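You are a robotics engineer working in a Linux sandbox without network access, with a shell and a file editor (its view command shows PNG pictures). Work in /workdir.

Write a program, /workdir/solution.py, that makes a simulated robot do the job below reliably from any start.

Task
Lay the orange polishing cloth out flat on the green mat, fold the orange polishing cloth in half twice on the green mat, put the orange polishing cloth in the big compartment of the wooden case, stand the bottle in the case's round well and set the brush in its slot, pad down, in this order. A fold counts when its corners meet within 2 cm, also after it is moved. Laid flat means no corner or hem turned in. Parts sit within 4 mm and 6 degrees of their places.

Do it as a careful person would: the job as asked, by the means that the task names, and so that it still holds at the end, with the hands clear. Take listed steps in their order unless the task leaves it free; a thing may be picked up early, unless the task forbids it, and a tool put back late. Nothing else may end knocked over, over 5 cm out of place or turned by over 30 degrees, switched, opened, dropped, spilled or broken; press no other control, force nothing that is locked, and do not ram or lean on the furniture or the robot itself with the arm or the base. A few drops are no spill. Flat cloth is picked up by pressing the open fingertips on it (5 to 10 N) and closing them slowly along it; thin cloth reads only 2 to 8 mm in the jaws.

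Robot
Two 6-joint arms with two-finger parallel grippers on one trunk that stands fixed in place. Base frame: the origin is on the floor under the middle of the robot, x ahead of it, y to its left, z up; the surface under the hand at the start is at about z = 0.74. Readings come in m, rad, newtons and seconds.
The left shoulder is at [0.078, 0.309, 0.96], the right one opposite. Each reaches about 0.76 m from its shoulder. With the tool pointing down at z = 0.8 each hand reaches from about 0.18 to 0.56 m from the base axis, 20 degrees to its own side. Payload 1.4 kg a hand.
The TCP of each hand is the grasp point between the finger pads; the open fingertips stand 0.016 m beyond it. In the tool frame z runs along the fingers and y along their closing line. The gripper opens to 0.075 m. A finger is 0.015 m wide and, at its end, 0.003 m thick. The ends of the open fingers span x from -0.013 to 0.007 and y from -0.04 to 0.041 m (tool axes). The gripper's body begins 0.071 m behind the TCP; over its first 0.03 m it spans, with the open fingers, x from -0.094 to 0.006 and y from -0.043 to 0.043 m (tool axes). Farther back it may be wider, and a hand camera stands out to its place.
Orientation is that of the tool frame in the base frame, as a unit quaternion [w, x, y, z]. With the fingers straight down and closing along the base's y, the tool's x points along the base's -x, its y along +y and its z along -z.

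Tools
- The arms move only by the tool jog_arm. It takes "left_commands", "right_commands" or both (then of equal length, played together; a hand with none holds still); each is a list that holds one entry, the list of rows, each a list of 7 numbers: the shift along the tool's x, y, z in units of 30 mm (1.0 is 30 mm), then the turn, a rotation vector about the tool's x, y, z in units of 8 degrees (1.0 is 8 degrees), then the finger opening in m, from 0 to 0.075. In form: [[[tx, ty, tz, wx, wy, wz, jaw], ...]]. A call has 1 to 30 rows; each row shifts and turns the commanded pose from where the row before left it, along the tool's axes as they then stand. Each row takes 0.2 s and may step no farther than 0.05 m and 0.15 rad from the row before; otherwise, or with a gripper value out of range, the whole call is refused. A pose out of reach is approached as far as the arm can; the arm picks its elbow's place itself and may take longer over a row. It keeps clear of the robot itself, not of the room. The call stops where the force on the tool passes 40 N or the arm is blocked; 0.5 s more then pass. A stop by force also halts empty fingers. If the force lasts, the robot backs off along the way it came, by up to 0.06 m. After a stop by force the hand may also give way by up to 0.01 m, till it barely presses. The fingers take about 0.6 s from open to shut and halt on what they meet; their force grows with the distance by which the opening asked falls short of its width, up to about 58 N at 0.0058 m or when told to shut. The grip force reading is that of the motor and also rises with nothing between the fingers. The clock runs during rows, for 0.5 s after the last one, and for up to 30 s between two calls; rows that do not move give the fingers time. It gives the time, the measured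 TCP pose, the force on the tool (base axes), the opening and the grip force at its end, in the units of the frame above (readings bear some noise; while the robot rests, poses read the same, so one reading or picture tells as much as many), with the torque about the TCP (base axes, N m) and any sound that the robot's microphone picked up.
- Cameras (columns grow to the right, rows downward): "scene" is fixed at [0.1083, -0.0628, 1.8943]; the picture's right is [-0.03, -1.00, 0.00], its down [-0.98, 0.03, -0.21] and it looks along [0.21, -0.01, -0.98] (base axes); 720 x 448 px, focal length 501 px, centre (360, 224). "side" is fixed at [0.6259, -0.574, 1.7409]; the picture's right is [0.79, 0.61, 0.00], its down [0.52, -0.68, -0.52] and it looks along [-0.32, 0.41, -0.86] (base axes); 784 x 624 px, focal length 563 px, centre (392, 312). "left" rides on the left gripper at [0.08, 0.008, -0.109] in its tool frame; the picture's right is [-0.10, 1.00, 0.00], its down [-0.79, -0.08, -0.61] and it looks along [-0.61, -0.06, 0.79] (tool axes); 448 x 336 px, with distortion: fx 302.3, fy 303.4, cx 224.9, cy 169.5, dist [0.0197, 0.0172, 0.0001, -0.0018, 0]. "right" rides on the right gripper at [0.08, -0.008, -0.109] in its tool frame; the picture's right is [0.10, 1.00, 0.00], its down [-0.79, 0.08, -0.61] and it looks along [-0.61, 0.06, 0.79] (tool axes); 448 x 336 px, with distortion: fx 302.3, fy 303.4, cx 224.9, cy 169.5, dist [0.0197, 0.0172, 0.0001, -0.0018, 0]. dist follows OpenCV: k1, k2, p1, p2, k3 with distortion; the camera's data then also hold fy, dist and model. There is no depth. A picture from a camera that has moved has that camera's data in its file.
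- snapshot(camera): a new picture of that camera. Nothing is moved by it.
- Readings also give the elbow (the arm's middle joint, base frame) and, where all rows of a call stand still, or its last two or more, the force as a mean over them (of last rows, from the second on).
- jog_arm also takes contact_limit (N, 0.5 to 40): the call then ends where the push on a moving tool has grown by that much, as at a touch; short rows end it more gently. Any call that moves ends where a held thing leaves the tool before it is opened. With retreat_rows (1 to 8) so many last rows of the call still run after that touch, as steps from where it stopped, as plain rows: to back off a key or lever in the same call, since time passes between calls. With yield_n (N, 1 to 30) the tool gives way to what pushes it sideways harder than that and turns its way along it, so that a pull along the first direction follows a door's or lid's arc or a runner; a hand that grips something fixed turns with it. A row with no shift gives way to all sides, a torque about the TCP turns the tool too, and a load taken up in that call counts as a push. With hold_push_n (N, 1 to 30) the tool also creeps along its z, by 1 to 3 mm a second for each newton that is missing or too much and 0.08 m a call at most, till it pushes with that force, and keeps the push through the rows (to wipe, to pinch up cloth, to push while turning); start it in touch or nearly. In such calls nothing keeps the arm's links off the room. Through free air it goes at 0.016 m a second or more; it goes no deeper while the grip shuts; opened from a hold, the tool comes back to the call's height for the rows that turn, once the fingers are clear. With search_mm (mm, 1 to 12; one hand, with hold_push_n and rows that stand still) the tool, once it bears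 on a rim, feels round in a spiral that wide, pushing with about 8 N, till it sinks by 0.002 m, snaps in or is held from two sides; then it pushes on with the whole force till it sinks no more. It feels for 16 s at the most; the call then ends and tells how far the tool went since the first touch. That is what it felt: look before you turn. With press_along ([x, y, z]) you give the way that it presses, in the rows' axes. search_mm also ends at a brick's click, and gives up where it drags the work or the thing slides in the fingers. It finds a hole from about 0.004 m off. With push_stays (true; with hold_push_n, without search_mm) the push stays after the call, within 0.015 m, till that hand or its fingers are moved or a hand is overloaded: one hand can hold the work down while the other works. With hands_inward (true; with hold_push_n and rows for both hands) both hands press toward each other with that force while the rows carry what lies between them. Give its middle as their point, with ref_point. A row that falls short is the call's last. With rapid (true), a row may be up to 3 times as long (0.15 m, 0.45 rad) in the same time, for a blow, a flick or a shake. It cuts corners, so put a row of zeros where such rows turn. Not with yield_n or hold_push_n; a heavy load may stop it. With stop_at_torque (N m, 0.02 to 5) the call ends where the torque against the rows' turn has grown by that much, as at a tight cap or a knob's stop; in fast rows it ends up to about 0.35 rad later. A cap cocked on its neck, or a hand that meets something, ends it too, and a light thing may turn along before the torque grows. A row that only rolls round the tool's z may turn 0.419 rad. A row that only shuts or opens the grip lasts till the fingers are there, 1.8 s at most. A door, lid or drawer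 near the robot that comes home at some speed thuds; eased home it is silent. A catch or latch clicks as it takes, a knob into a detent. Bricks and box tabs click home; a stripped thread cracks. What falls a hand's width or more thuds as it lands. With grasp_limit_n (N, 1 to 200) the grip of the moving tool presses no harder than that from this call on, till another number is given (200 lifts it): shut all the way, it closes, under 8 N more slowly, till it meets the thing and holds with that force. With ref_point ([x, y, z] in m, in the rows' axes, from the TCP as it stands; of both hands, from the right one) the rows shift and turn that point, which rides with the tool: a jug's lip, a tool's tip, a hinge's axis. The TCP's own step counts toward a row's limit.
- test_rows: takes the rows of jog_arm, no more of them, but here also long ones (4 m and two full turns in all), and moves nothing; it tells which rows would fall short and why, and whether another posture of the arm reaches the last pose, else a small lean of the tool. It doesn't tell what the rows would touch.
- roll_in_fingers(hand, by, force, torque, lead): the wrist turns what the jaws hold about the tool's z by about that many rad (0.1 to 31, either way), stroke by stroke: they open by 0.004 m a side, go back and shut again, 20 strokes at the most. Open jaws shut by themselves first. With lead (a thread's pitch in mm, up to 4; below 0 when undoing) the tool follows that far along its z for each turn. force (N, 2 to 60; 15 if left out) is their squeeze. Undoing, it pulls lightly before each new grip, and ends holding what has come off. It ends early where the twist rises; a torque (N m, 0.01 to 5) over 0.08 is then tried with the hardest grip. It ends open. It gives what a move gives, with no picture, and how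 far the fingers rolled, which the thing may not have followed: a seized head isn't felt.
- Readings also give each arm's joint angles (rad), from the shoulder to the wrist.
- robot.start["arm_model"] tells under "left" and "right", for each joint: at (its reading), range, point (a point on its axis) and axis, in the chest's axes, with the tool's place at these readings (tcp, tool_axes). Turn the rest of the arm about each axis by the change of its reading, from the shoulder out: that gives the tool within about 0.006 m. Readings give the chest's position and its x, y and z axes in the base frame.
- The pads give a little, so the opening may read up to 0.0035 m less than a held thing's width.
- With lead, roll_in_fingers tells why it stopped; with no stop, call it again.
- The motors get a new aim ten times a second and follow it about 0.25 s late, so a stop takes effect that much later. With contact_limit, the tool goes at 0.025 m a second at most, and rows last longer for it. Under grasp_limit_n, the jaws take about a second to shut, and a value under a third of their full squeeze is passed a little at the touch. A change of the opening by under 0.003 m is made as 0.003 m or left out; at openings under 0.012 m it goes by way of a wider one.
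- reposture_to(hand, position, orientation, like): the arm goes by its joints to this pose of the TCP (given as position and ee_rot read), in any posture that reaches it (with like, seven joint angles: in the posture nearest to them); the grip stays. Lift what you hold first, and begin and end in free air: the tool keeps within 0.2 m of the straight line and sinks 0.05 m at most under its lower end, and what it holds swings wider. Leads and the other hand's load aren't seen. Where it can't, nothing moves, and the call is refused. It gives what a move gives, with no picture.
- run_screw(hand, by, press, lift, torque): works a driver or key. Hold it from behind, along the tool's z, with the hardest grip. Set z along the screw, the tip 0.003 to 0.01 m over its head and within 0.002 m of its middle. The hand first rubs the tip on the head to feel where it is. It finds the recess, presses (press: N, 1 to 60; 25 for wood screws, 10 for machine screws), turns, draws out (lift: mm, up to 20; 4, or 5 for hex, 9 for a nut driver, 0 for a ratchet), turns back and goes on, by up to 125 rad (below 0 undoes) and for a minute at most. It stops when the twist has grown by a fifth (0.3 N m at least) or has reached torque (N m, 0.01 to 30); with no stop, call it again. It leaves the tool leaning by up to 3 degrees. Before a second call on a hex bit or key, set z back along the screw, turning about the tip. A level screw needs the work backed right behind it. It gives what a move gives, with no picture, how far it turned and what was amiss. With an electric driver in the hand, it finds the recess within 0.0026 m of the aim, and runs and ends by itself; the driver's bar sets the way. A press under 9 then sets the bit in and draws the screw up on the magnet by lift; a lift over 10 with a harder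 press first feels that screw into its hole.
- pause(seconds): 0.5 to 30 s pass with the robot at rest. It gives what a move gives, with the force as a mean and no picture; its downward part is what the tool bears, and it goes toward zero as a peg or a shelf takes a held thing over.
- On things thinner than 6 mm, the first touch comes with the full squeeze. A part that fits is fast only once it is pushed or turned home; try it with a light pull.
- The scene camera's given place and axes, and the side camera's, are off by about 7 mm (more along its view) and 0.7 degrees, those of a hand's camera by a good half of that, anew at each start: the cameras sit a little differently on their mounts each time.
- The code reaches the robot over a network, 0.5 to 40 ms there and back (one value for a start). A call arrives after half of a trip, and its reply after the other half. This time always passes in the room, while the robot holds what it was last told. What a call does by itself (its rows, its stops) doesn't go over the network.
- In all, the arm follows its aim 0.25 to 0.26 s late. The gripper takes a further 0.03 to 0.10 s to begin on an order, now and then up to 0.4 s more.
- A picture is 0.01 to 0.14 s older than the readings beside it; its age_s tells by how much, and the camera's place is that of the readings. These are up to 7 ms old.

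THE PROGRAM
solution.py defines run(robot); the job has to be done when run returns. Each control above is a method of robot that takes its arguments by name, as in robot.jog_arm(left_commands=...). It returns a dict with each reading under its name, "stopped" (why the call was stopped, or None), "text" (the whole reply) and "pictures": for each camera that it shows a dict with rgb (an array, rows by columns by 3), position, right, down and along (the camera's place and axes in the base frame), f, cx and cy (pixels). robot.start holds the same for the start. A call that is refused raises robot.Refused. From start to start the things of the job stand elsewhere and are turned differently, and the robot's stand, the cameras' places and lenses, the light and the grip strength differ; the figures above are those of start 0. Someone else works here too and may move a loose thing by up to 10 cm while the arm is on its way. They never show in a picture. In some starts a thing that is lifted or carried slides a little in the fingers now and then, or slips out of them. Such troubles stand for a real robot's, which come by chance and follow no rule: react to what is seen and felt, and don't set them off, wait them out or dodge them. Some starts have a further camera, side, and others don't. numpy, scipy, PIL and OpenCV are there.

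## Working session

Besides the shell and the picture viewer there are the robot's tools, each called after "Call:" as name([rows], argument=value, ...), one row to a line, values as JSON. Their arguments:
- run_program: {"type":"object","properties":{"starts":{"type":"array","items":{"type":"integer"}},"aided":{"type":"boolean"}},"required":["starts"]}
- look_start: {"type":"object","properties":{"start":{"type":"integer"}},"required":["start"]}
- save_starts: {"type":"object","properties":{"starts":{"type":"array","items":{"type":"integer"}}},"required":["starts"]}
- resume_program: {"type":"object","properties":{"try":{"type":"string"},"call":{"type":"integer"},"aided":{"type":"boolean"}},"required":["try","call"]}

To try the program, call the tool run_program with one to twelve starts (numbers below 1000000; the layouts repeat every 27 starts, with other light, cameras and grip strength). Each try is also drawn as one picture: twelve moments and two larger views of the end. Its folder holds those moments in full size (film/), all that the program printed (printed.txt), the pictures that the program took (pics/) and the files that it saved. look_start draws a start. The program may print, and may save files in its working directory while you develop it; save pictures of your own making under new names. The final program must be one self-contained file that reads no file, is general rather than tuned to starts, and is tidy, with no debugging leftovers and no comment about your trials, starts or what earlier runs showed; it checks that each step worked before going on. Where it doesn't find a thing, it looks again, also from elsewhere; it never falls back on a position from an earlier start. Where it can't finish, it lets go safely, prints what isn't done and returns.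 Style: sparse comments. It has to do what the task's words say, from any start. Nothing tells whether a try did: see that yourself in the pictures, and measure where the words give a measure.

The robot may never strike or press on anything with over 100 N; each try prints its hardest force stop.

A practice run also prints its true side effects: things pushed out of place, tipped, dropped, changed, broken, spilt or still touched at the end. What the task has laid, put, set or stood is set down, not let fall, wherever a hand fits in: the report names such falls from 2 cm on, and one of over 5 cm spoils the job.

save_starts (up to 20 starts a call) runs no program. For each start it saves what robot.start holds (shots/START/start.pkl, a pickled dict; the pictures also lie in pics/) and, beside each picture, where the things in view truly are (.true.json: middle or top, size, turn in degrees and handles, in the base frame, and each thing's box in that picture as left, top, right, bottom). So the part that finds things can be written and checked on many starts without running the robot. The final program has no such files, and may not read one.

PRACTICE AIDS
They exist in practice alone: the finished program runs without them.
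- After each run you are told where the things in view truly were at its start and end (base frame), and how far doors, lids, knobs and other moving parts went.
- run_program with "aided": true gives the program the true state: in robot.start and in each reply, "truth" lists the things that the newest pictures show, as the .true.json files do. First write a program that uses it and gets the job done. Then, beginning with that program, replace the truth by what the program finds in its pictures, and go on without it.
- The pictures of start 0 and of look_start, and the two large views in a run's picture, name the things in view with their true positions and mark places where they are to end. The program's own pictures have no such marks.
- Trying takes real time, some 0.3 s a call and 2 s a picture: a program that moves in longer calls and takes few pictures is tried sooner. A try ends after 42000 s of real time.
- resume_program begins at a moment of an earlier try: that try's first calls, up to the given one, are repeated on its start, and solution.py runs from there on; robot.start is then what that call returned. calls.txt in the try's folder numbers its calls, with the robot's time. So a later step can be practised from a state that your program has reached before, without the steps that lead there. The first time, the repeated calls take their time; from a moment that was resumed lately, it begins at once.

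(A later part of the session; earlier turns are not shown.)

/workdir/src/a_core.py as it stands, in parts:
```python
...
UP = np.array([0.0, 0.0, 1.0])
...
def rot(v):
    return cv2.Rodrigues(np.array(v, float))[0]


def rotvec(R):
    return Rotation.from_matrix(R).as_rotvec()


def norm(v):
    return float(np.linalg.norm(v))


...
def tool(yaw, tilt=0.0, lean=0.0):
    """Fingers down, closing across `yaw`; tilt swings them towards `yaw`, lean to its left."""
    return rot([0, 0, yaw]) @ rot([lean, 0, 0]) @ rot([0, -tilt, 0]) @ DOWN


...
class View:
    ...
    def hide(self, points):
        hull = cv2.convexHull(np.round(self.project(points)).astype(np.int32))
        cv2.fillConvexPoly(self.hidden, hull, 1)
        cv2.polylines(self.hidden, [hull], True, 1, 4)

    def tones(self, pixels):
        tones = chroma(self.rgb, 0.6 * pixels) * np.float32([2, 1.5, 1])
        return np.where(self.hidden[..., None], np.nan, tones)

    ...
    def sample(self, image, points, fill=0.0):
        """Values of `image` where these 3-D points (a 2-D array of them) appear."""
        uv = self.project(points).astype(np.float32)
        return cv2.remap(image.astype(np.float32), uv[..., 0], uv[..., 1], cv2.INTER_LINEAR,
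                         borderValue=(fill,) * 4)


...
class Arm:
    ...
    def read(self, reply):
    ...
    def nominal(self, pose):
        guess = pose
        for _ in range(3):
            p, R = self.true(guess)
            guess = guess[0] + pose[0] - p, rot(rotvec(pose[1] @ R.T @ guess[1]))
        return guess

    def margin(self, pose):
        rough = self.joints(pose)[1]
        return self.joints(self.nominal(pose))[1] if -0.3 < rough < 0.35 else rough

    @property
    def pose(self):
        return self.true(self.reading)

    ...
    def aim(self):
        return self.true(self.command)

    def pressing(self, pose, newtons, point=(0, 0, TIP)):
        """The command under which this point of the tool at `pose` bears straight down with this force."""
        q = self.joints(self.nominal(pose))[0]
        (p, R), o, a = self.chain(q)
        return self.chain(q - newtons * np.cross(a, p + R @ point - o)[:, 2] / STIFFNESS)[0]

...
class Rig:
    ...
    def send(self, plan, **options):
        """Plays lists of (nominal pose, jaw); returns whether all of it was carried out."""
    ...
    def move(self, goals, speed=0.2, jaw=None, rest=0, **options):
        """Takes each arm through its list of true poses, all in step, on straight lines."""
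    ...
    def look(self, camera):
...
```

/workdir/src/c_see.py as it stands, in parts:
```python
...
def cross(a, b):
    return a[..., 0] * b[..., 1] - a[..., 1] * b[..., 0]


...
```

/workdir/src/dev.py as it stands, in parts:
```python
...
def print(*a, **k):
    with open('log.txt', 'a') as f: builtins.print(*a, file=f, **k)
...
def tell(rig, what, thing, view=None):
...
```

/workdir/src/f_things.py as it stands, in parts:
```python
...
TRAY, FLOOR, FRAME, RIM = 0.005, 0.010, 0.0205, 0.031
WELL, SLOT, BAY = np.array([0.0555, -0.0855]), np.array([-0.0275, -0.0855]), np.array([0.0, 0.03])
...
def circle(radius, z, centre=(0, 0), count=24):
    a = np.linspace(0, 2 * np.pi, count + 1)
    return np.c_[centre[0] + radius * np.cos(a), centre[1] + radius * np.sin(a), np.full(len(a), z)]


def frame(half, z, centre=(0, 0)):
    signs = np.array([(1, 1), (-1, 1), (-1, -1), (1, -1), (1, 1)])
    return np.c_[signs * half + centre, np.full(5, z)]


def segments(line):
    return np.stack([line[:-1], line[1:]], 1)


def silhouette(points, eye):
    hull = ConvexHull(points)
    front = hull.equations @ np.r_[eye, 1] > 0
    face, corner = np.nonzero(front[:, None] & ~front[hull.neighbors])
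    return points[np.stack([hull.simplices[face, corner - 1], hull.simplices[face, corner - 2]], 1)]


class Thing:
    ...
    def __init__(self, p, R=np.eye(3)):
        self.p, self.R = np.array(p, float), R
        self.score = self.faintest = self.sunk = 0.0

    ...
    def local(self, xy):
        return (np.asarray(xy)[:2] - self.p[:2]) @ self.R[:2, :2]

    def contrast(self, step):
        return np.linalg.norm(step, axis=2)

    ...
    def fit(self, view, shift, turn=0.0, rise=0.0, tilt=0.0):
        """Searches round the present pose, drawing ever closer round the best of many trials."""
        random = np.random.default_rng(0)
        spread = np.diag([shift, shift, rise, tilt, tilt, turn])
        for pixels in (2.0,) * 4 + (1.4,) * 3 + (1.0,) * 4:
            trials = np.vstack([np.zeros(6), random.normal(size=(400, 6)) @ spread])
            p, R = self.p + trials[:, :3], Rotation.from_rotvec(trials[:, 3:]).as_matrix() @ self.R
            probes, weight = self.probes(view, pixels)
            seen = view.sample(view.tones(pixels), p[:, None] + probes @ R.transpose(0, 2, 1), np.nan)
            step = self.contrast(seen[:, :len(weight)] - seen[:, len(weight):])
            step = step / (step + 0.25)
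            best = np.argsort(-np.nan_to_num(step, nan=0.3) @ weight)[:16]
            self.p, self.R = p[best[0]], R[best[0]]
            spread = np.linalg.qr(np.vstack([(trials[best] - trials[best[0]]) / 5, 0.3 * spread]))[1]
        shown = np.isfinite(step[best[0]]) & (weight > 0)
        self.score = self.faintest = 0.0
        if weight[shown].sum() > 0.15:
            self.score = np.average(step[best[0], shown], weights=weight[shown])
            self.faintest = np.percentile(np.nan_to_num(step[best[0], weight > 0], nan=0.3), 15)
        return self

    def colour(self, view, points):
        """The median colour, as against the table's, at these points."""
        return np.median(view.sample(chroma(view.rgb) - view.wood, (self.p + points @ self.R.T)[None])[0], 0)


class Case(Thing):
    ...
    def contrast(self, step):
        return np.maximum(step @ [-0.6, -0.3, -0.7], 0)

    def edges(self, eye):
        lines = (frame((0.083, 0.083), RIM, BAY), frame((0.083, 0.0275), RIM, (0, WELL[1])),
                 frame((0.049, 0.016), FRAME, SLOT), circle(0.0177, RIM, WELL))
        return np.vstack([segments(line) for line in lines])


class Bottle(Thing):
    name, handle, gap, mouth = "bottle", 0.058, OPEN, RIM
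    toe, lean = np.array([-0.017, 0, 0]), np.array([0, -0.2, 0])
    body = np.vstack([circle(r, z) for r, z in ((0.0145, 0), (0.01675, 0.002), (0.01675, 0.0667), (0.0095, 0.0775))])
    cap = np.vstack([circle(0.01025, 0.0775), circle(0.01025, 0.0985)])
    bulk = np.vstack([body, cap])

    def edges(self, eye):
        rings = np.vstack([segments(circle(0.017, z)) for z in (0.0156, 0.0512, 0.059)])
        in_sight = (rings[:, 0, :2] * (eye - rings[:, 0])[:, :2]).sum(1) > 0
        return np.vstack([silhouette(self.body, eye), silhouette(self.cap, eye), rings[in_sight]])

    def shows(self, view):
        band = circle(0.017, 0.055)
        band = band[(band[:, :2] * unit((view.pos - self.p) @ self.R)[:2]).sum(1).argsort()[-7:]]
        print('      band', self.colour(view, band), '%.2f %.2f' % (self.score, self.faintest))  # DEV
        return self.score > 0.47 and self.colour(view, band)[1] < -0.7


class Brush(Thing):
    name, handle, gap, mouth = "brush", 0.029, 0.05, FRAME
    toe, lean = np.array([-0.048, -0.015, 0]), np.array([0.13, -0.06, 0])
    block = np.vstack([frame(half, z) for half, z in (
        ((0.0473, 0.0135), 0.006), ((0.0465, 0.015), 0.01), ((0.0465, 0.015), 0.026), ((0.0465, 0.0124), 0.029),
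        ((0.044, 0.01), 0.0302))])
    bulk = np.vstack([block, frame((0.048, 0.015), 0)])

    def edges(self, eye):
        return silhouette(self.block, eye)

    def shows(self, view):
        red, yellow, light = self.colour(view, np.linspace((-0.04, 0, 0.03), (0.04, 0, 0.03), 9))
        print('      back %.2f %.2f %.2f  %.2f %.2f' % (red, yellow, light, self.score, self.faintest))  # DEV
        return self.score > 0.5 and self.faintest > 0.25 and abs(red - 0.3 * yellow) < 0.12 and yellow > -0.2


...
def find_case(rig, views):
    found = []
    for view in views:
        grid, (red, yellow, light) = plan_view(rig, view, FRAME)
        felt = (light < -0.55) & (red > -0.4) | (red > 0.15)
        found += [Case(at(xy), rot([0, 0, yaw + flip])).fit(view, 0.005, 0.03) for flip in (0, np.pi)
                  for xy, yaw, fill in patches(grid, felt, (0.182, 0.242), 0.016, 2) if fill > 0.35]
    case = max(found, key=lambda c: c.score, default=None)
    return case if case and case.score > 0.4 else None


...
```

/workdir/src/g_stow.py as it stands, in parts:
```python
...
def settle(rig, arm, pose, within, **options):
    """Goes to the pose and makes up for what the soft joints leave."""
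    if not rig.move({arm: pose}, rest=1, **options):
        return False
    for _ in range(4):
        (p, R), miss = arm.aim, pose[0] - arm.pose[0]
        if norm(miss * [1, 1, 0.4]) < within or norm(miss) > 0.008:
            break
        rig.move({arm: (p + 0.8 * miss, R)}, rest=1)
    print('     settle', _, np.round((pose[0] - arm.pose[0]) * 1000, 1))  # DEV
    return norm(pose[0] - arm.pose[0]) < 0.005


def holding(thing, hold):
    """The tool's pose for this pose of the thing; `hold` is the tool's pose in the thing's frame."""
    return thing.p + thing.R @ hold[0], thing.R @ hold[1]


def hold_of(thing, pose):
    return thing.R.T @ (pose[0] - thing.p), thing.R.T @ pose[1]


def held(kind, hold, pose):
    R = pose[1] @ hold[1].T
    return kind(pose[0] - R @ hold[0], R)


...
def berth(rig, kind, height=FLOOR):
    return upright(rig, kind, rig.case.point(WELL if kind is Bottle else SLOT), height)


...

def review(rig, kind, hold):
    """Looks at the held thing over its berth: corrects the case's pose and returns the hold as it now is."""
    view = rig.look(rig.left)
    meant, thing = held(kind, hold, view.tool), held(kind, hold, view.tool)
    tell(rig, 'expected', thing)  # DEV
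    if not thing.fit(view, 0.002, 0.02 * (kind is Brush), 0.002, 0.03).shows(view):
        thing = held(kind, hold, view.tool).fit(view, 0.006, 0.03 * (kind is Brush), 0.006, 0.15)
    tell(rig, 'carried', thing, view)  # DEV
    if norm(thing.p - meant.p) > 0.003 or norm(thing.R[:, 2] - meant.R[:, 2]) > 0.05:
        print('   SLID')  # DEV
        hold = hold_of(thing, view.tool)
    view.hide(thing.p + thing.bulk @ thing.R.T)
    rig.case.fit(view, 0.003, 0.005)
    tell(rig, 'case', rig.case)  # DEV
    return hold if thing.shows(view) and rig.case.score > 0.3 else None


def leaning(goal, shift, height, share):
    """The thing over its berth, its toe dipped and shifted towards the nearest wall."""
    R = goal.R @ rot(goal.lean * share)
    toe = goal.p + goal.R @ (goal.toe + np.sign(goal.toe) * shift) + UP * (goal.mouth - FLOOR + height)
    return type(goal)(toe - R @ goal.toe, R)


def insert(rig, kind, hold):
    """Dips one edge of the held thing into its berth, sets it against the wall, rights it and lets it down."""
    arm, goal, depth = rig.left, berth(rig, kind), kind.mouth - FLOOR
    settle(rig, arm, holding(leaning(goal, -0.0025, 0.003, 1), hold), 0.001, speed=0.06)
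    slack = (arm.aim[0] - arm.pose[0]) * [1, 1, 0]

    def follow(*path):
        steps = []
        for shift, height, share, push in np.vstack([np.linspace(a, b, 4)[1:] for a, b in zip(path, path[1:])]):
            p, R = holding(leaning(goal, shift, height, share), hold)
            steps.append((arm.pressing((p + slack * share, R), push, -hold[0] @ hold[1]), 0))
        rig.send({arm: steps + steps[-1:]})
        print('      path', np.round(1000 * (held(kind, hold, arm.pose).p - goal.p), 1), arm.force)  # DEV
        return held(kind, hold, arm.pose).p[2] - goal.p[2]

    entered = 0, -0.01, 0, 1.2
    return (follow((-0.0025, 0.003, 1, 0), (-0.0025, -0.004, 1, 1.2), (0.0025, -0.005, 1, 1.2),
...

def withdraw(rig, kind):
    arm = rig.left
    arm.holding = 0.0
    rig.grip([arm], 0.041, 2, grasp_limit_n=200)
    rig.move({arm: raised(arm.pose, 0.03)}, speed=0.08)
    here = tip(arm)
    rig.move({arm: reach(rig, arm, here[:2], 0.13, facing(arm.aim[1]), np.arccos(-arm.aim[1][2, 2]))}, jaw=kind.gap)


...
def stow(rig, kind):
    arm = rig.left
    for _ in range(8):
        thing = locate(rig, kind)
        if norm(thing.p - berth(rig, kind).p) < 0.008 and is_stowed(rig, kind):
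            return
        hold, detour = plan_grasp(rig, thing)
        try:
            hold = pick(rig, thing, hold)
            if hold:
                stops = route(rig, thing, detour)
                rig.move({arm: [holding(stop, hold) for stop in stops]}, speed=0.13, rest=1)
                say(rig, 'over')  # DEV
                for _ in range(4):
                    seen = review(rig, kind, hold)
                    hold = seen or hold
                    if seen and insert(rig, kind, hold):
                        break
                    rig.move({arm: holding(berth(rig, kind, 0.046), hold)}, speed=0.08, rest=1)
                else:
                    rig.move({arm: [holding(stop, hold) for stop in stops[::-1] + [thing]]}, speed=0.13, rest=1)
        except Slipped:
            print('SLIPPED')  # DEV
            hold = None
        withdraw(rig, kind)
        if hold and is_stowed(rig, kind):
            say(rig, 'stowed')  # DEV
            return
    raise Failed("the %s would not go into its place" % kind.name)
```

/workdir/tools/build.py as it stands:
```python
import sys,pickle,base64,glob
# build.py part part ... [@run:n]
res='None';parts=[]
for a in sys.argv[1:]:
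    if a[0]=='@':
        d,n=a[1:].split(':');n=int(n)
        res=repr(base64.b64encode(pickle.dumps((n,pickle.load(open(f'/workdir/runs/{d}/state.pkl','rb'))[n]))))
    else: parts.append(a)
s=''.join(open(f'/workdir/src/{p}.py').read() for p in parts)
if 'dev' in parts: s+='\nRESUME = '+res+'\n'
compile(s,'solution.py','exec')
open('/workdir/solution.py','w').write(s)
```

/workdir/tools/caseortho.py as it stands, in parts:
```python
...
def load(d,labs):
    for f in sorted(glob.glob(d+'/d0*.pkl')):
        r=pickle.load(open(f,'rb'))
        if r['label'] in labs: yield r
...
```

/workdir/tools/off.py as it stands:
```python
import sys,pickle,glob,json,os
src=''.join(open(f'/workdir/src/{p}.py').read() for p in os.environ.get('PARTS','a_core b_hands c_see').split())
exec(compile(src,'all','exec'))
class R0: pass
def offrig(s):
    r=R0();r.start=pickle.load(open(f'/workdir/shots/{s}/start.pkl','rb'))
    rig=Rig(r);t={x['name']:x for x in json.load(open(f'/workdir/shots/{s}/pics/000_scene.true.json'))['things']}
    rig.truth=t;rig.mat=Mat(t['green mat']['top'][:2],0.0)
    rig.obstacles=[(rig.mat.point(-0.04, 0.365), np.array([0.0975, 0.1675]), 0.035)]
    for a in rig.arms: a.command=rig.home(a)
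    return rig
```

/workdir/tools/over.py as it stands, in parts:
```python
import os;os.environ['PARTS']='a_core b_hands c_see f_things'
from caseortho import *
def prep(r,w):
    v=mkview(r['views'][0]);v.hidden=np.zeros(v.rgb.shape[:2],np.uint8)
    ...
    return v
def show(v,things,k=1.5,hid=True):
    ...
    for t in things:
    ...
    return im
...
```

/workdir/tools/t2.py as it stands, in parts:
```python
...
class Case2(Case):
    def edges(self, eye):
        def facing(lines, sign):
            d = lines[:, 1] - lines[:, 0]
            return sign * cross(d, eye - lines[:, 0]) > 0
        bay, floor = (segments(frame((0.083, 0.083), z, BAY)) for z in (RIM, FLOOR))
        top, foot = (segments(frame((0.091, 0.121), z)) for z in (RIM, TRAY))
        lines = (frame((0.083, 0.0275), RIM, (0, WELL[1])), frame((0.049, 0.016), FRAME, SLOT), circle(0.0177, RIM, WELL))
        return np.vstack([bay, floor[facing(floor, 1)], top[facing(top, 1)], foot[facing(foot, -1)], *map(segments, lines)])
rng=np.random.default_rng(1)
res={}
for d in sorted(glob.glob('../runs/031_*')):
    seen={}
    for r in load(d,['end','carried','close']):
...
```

View /workdir/view/t.png

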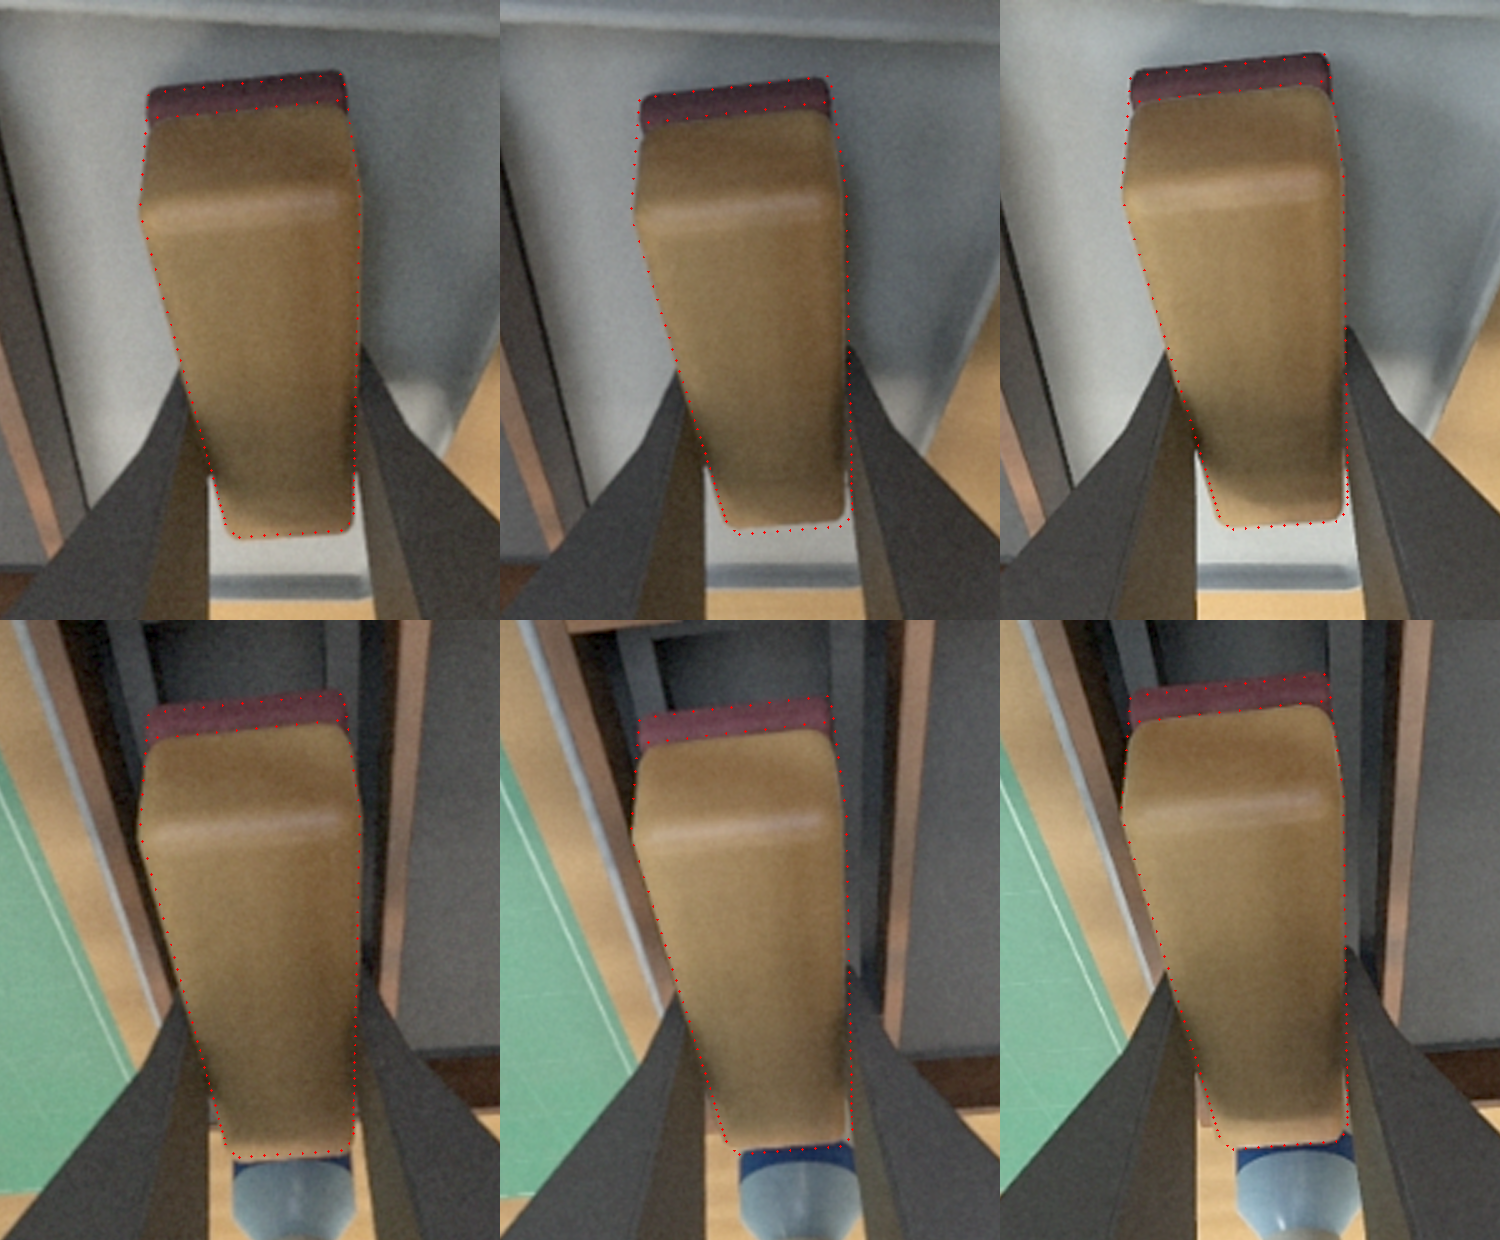

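```bash
cd /workdir/tools && cat > t3.py <<'E'
from over import *
class Brush2(Brush):
    def edges(self, eye):
        seam = segments(frame((0.0475, 0.0143), 0.006))
        return np.vstack([silhouette(self.bulk, eye), seam[cross(seam[:, 1] - seam[:, 0], eye - seam[:, 0]) < 0]])
def desc(t,e): return '%s %s s%.2f f%.2f'%(np.round(1000*(t.p-e.p)@e.R,1),np.round(np.degrees(rotvec(e.R.T@t.R)),1),t.score,t.faintest)
for K,name in ((Brush2,'Brush'),(Bottle,'Bottle')):
  for d in sorted(glob.glob('../runs/031_*')):
    rs=[r for r in load(d,['gripped','carried']) if r['thing'][0]==name]
    for r in rs[:2]:
        v=prep(r,0.0296 if name=='Brush' else 0.032); t=K(*r['thing'][1:])
        if r['label']=='gripped':
            t.fit(v,0.002,0.02*(name=='Brush'))
            hold=(t.R.T@(v.tool[0]-t.p), t.R.T@v.tool[1])
        R=v.tool[1]@hold[1].T
        e=K(v.tool[0]-R@hold[0],R).fit(v,0)
        f=K(e.p,e.R).fit(v,0.003,0.02*(name=='Brush'),0.003,0.05)
        print(d[-7:],r['label'][:4],'e s%.2f f%.2f'%(e.score,e.faintest),'free',desc(f,e))
E
python3 t3.py
```

```text
_start0 grip e s0.65 f0.30 free [-0.9  0.2  1.2] [-0.1  0.2  0. ] s0.67 f0.30
_start0 carr e s0.62 f0.30 free [-2.1  0.1  2.8] [-0.3  0.3  0.2] s0.73 f0.30
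_start1 grip e s0.66 f0.30 free [ 0.3 -0.5 -0.6] [-0.4  0.5 -0.5] s0.68 f0.30
_start1 carr e s0.72 f0.30 free [-0.5 -0.3  0.8] [-0.   0.1 -0.3] s0.75 f0.30
start10 grip e s0.66 f0.30 free [ 0.2 -0.1 -0.4] [ 0.3 -0.  -0.3] s0.67 f0.30
start10 carr e s0.67 f0.30 free [-1.4  0.9  1.5] [0.8 0.6 0.7] s0.68 f0.30
_start2 grip e s0.60 f0.30 free [ 0.   0.1 -0.2] [0.2 0.3 0.2] s0.61 f0.30
_start2 carr e s0.66 f0.30 free [-1.2 -0.1  1.1] [-0.5  0.5  0.1] s0.69 f0.30
start21 grip e s0.67 f0.30 free [ 0.1 -0.1 -0.3] [-0.1  0.1  0. ] s0.67 f0.30
start21 carr e s0.62 f0.30 free [-0.6  0.1 -0.3] [ 0.3 -0.8  0.1] s0.72 f0.30
_start3 grip e s0.66 f0.30 free [ 0.   0.  -0.1] [ 0.   0.2 -0. ] s0.66 f0.30
_start3 carr e s0.69 f0.30 free [-0.8  0.1  1. ] [ 0.3 -0.1  0.1] s0.73 f0.30
_start4 grip e s0.57 f0.30 free [ 1.3 -0.4 -2.3] [ 0.2  0.4 -0.5] s0.67 f0.30
_start4 carr e s0.69 f0.30 free [ 0.4 -0.3 -0.9] [ 0.4 -0.  -0.3] s0.70 f0.30
_start6 grip e s0.66 f0.30 free [ 0.   0.3 -0.3] [0.8 0.4 0.1] s0.67 f0.30
_start6 carr e s0.68 f0.30 free [-0.8  0.4  0.8] [0.3 0.4 0.5] s0.69 f0.30
_start0 grip e s0.63 f0.30 free [-0.4  0.1  0.4] [ 0.  -0.1  0. ] s0.64 f0.30
_start0 carr e s0.37 f0.11 free [-0.4 -0.2 -2.2] [-0.2 -0.9 -0. ] s0.66 f0.30
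_start1 grip e s0.64 f0.30 free [ 1.1  0.1 -0.6] [ 0.1 -0.2 -0. ] s0.65 f0.30
_start1 carr e s0.67 f0.30 free [ 1.1  0.1 -0.6] [ 0.1 -0.2  0. ] s0.68 f0.30
start10 grip e s0.56 f0.30 free [ 1.7  0.  -1.7] [0.2 0.  0. ] s0.60 f0.30
start10 carr e s0.66 f0.30 free [ 1.3 -0.1 -1.3] [0.2 0.  0. ] s0.68 f0.30
_start2 grip e s0.61 f0.30 free [ 2.   0.1 -2.1] [ 0.4  1.7 -0. ] s0.63 f0.30
_start2 carr e s0.63 f0.30 free [ 1.6 -0.1 -2.1] [0.2 2.3 0. ] s0.65 f0.30
start21 grip e s0.64 f0.30 free [ 1.1  0.  -0.8] [ 0.1  0.  -0. ] s0.65 f0.30
start21 carr e s0.63 f0.30 free [ 1.3 -0.1 -0.8] [-0.  -0.2 -0. ] s0.65 f0.30
start26 grip e s0.49 f0.23 free [ 2.6 -0.1 -1.5] [ 0.1 -0.4  0. ] s0.62 f0.30
start26 carr e s0.57 f0.30 free [ 2.  -0.1 -1.3] [ 0.1 -0.3  0. ] s0.69 f0.30
_start3 grip e s0.64 f0.30 free [ 0.9  0.3 -0.3] [ 0.3 -0.6 -0. ] s0.65 f0.30
_start3 carr e s0.62 f0.30 free [ 1.5  0.1 -0.8] [ 0.1 -0.7  0. ] s0.68 f0.30
_start4 grip e s0.59 f0.30 free [ 2.6 -0.2 -2.6] [-0.1  0.9 -0. ] s0.65 f0.30
_start4 carr e s0.60 f0.30 free [ 3.1 -0.3 -3. ] [-0.2  0.9  0. ] s0.66 f0.30
_start5 grip e s0.62 f0.30 free [ 1.9 -0.5 -1.5] [-0.5  0.5  0. ] s0.68 f0.30
_start5 carr e s0.33 f0.08 free [ 2.5 -0.5 -5.5] [-0.4 -0.2 -0. ] s0.67 f0.30
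_start6 grip e s0.65 f0.30 free [ 0.8  0.3 -0.5] [ 0.3 -0.4  0. ] s0.66 f0.30
_start6 carr e s0.51 f0.23 free [ 0.9 -0.  -2.3] [0.1 0.  0. ] s0.70 f0.30
```

```bash
cd /workdir && python3 - <<'E'
import re
s=open('src/f_things.py').read()
s=s.replace('''def silhouette(points, eye):''','''def turned_to(edges, eye, side):
    """The edges of a level ring whose inner (1) or outer (-1) side faces the eye."""
    return edges[side * cross(edges[:, 1] - edges[:, 0], eye - edges[:, 0]) > 0]


def silhouette(points, eye):''')
s=s.replace("self.score = self.faintest = self.sunk = 0.0","self.score = self.faintest = self.cover = self.sunk = 0.0")
old=s[s.index("        spread = np.diag([shift"):s.index("    def colour(self")]
new='''        doubt, moved = np.array([shift, shift, rise, tilt, tilt, turn]), np.zeros(6)
        spread = np.diag(doubt)
        for pixels in (2.0,) * 4 + (1.4,) * 3 + (1.0,) * 4:
            trials = np.vstack([np.zeros(6), random.normal(size=(400, 6)) @ spread])
            p, R = self.p + trials[:, :3], Rotation.from_rotvec(trials[:, 3:]).as_matrix() @ self.R
            probes, weight = self.probes(view, pixels)
            seen = view.sample(view.tones(pixels), p[:, None] + probes @ R.transpose(0, 2, 1), np.nan)
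            step = self.contrast(seen[:, :len(weight)] - seen[:, len(weight):])
            step = step / (step + 0.25)
            self.cover = np.isfinite(step[0]) @ weight
            cost = 0.004 * (self.cover + 0.01) * (((moved + trials) / (doubt + 1e-9)) ** 2).sum(1)
            best = np.argsort(cost - np.nan_to_num(step, nan=0.3) @ weight)[:16]
            self.p, self.R, moved = p[best[0]], R[best[0]], moved + trials[best[0]]
            spread = np.linalg.qr(np.vstack([(trials[best] - trials[best[0]]) / 5, 0.3 * spread]))[1]
        shown = np.isfinite(step[best[0]]) & (weight > 0)
        self.score = self.faintest = 0.0
        if weight[shown].sum() > 0.05:
            self.score = np.average(step[best[0], shown], weights=weight[shown])
            self.faintest = np.percentile(np.nan_to_num(step[best[0], weight > 0], nan=0.3), 15)
        return self

'''
s=s.replace(old,new)
old=s[s.index("        lines = (frame((0.083, 0.083), RIM, BAY)"):s.index("class Bottle")]
new='''        bay, floor = (segments(frame((0.083, 0.083), z, BAY)) for z in (RIM, FLOOR))
        top, foot = (segments(frame((0.091, 0.121), z)) for z in (RIM, TRAY))
        small = frame((0.083, 0.0275), RIM, (0, WELL[1])), frame((0.049, 0.016), FRAME, SLOT), circle(0.0177, RIM, WELL)
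        return np.vstack([bay, turned_to(floor, eye, 1), turned_to(top, eye, 1), turned_to(foot, eye, -1),
                          *map(segments, small)])


'''
s=s.replace(old,new)
s=s.replace('''    toe, lean = np.array([-0.017, 0, 0]), np.array([0, -0.2, 0])''','''    toe, lean, play = np.array([-0.017, 0, 0]), np.array([0, -0.2, 0]), np.array([0.0027, 0, 0])''')
s=s.replace('''    toe, lean = np.array([-0.048, -0.015, 0]), np.array([0.13, -0.06, 0])''','''    toe, lean, play = np.array([-0.048, -0.015, 0]), np.array([0.2, -0.2, 0]), np.array([0.006, 0.0035, 0])''')
old=s[s.index("    block = np.vstack([frame(half, z)"):s.index("    def shows(self, view):\n        red")]
new='''    bulk = np.vstack([frame(half, z) for half, z in (
        ((0.048, 0.015), 0), ((0.0465, 0.015), 0.026), ((0.0465, 0.0124), 0.029), ((0.044, 0.01), 0.0302))])

    def edges(self, eye):
        return np.vstack([silhouette(self.bulk, eye), turned_to(segments(frame((0.0475, 0.0143), 0.006)), eye, -1)])

'''
s=s.replace(old,new)
s=s.replace("    case = max(found, key=lambda c: c.score, default=None)\n    return case if case and case.score > 0.4 else None","    return max((c for c in found if c.cover > 0.7 and c.score > 0.3), key=lambda c: c.score, default=None)")
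open('src/f_things.py','w').write(s)

s=open('src/g_stow.py').read()
old=s[s.index("def review"):s.index("def withdraw")]
new='''def review(rig, kind, hold):
    """Looks at the held thing over its berth: corrects the case's pose and returns the hold as it now is."""
    view = rig.look(rig.left)
    tell(rig, 'expected', held(kind, hold, view.tool))  # DEV
    thing = max((held(kind, hold, view.tool).fit(view, 0.001 * wide, 0.01 * (kind is Brush), 0.004 * wide, 0.03 * wide)
                 for wide in (1, 3)), key=lambda t: t.score - 0.08 * (norm(t.local(view.tool[0]) - hold[0][:2]) > 0.002))
    tell(rig, 'carried', thing, view)  # DEV
    view.hide(thing.p + thing.bulk @ thing.R.T)
    rig.case.fit(view, 0.003, 0.005)
    tell(rig, 'case', rig.case)  # DEV
    return hold_of(thing, view.tool) if thing.shows(view) and rig.case.score > 0.3 else None


def leaning(goal, shift, height, roll, pitch):
    """The thing over its berth, its toe dipped and shifted towards the nearest walls."""
    R = goal.R @ rot(goal.lean * [0, pitch, 0]) @ rot(goal.lean * [roll, 0, 0])
    toe = goal.p + goal.R @ (goal.toe - goal.play * shift) + UP * (goal.mouth - FLOOR + height)
    return type(goal)(toe - R @ goal.toe, R)


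def insert(rig, kind, hold):
    """Dips one edge of the held thing into its berth, sets it against the wall, rights it and lets it down."""
    arm, goal, depth = rig.left, berth(rig, kind), kind.mouth - FLOOR
    above, entered = (-1, 0.003, 1, 1, 0), (0.1, -0.01, 0, 0, 1.2)
    settle(rig, arm, holding(leaning(goal, *above[:4]), hold), 0.001, speed=0.08)
    slack = (arm.aim[0] - arm.pose[0]) * [1, 1, 0]

    def follow(*path):
        steps = []
        for *stage, push in np.vstack([np.linspace(a, b, 4)[1:] for a, b in zip(path, path[1:])]):
            p, R = holding(leaning(goal, *stage), hold)
            steps.append((arm.pressing((p + slack * stage[3], R), push, -hold[0] @ hold[1]), 0))
        rig.send({arm: steps + steps[-1:]})
        print('      path', np.round(1000 * (held(kind, hold, arm.pose).p - goal.p), 1), arm.force)  # DEV
        return held(kind, hold, arm.pose).p[2] - goal.p[2]

    return (follow(above, (-1, -0.005, 1, 1, 1.2), (1, -0.006, 1, 1, 1.2), (0.9, -0.007, 0, 1, 1.2),
                   (0.7, -0.009, 0, 0.3, 1.2), entered) < depth - 0.004
            and follow(entered, (-0.15, -depth - 0.004, 0, 0, 1.5)) < 0.004)


'''
s=s.replace(old,new)
old=s[s.index("                for _ in range(4):\n                    seen = review"):s.index("        except Slipped:")]
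new='''                for _ in range(3):
                    seen = review(rig, kind, hold)
                    if seen and insert(rig, kind, seen):
                        break
                    rig.move({arm: holding(berth(rig, kind, 0.046), seen or hold)}, speed=0.08, rest=1)
                else:
                    back = [holding(stop, seen or hold) for stop in stops[::-1] + [thing]]
                    rig.move({arm: back}, speed=0.13, rest=1)
'''
s=s.replace(old,new)
open('src/g_stow.py','w').write(s)
E
cat tools/coarse.py
```

```text
import os;os.environ['PARTS']='a_core b_hands c_see f_things'
from off import *
for s in list(range(0,27,2)):
    rig=offrig(s);d=rig.robot.start;T=dict(rig.truth)
    T.update({x['name']:x for x in json.load(open(f'/workdir/shots/{s}/pics/000_side.true.json'))['things']})
    for cam in sys.argv[1:]:
        v=View(d['pictures'][cam]);rig.mat.align(v);v.wood=rig.mat.table_colour([v]);o=[]
        for f,n in ((find_case,'wooden case'),(find_brush,'record brush'),(find_bottle,'cleaner bottle')):
            rig.case=find_case(rig,[v]);c=sorted([rig.case] if f is find_case else f(rig,v),key=lambda t:-t.score-t.faintest)[:2]
            o.append(n[-5:]+' '+' '.join('%d/%.2f/%.2f'%(1000*norm(t.p[:2]-T[n]['centre'][:2])+(500 if f is find_case and t.R[0,0]<0 else 0),t.score,t.faintest) for t in c))
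        print(s,cam,' | '.join(o))
```

```bash
cd /workdir && python3 - <<'E'
s=open('src/g_stow.py').read()
old=s[s.index("    thing = max((held(kind"):s.index("    tell(rig, 'carried'")]
new='''    near, far = (held(kind, hold, view.tool).fit(view, 0.001 * k, 0.01 * (kind is Brush), 0.004 * k, 0.03 * k)
                 for k in (1, 3))
    thing = far if far.score > near.score + 0.08 else near
'''
s=s.replace(old,new)
open('src/g_stow.py','w').write(s)
E
cd tools && sed -i 's/range(0,27,2)/range(0,27,3)/' coarse.py && time python3 coarse.py scene side
```

```text
0 scene  case 1/0.55/0.40 | brush 1/0.73/0.69 503/0.63/0.33 | ottle 3/0.65/0.54 720/0.36/0.17
0 side  case 0/0.39/0.00 | brush 3/0.72/0.69 606/0.59/0.09 | ottle 1/0.71/0.62 826/0.21/0.07
3 scene  case 1/0.51/0.21 | brush 1/0.73/0.69 488/0.61/0.59 | ottle 1/0.65/0.56 626/0.27/0.07
3 side  case 0/0.40/0.03 | brush 572/0.47/0.12 604/0.50/0.08 | ottle 0/0.69/0.60 86/0.34/0.11
6 scene  case 0/0.47/0.00 | brush 2/0.72/0.67 603/0.58/0.53 | ottle 1/0.63/0.54 731/0.45/0.23
6 side  case 0/0.39/0.00 | brush 508/0.51/0.10 606/0.41/0.14 | ottle 1/0.68/0.60 720/0.33/0.12
9 scene  case 1/0.49/0.30 | brush 2/0.69/0.66 501/0.57/0.16 | ottle 2/0.65/0.60 503/0.38/0.12
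9 side  case 1/0.41/0.00 | brush 1/0.73/0.68 577/0.55/0.11 | ottle 1/0.61/0.55 162/0.36/0.05
12 scene  case 1/0.45/0.09 | brush 3/0.73/0.70 557/0.60/0.20 | ottle 1/0.64/0.57 769/0.43/0.20
12 side  case 0/0.42/0.00 | brush 0/0.76/0.69 498/0.55/0.13 | ottle 2/0.62/0.52 120/0.38/0.13
15 scene  case 1/0.47/0.25 | brush 2/0.73/0.69 508/0.62/0.27 | ottle 1/0.65/0.58 586/0.35/0.10
15 side  case 0/0.41/0.16 | brush 402/0.48/0.13 621/0.50/0.11 | ottle 1/0.69/0.62 817/0.30/0.05
18 scene  case 1/0.47/0.31 | brush 3/0.70/0.64 467/0.62/0.29 | ottle 3/0.66/0.60 535/0.46/0.23
18 side  case 1/0.38/0.00 | brush 623/0.59/0.09 615/0.59/0.09 | ottle 2/0.70/0.63 912/0.32/0.07
21 scene  case 0/0.46/0.12 | brush 3/0.70/0.66 371/0.57/0.14 | ottle 2/0.64/0.56 923/0.42/0.14
21 side  case 0/0.39/0.15 | brush 387/0.36/0.12 365/0.35/0.12 | ottle 2/0.62/0.48 527/0.28/0.07
24 scene  case 1/0.47/0.00 | brush 3/0.70/0.65 579/0.59/0.50 | ottle 1/0.63/0.58 751/0.46/0.22
24 side  case 26/0.32/0.00 | brush 592/0.44/0.12 600/0.44/0.11 | ottle 2/0.67/0.57 99/0.42/0.14
real	2m2.227s
user	1m51.585s
sys	0m15.603s
```

```bash
cd /workdir && sed -i 's/c.cover > 0.7 and c.score > 0.3)/c.cover > 0.7 and c.score > 0.36)/' src/f_things.py && python3 tools/build.py a_core b_hands c_see d_spread f_things g_stow dev exp19
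```

```text
(no output)
```

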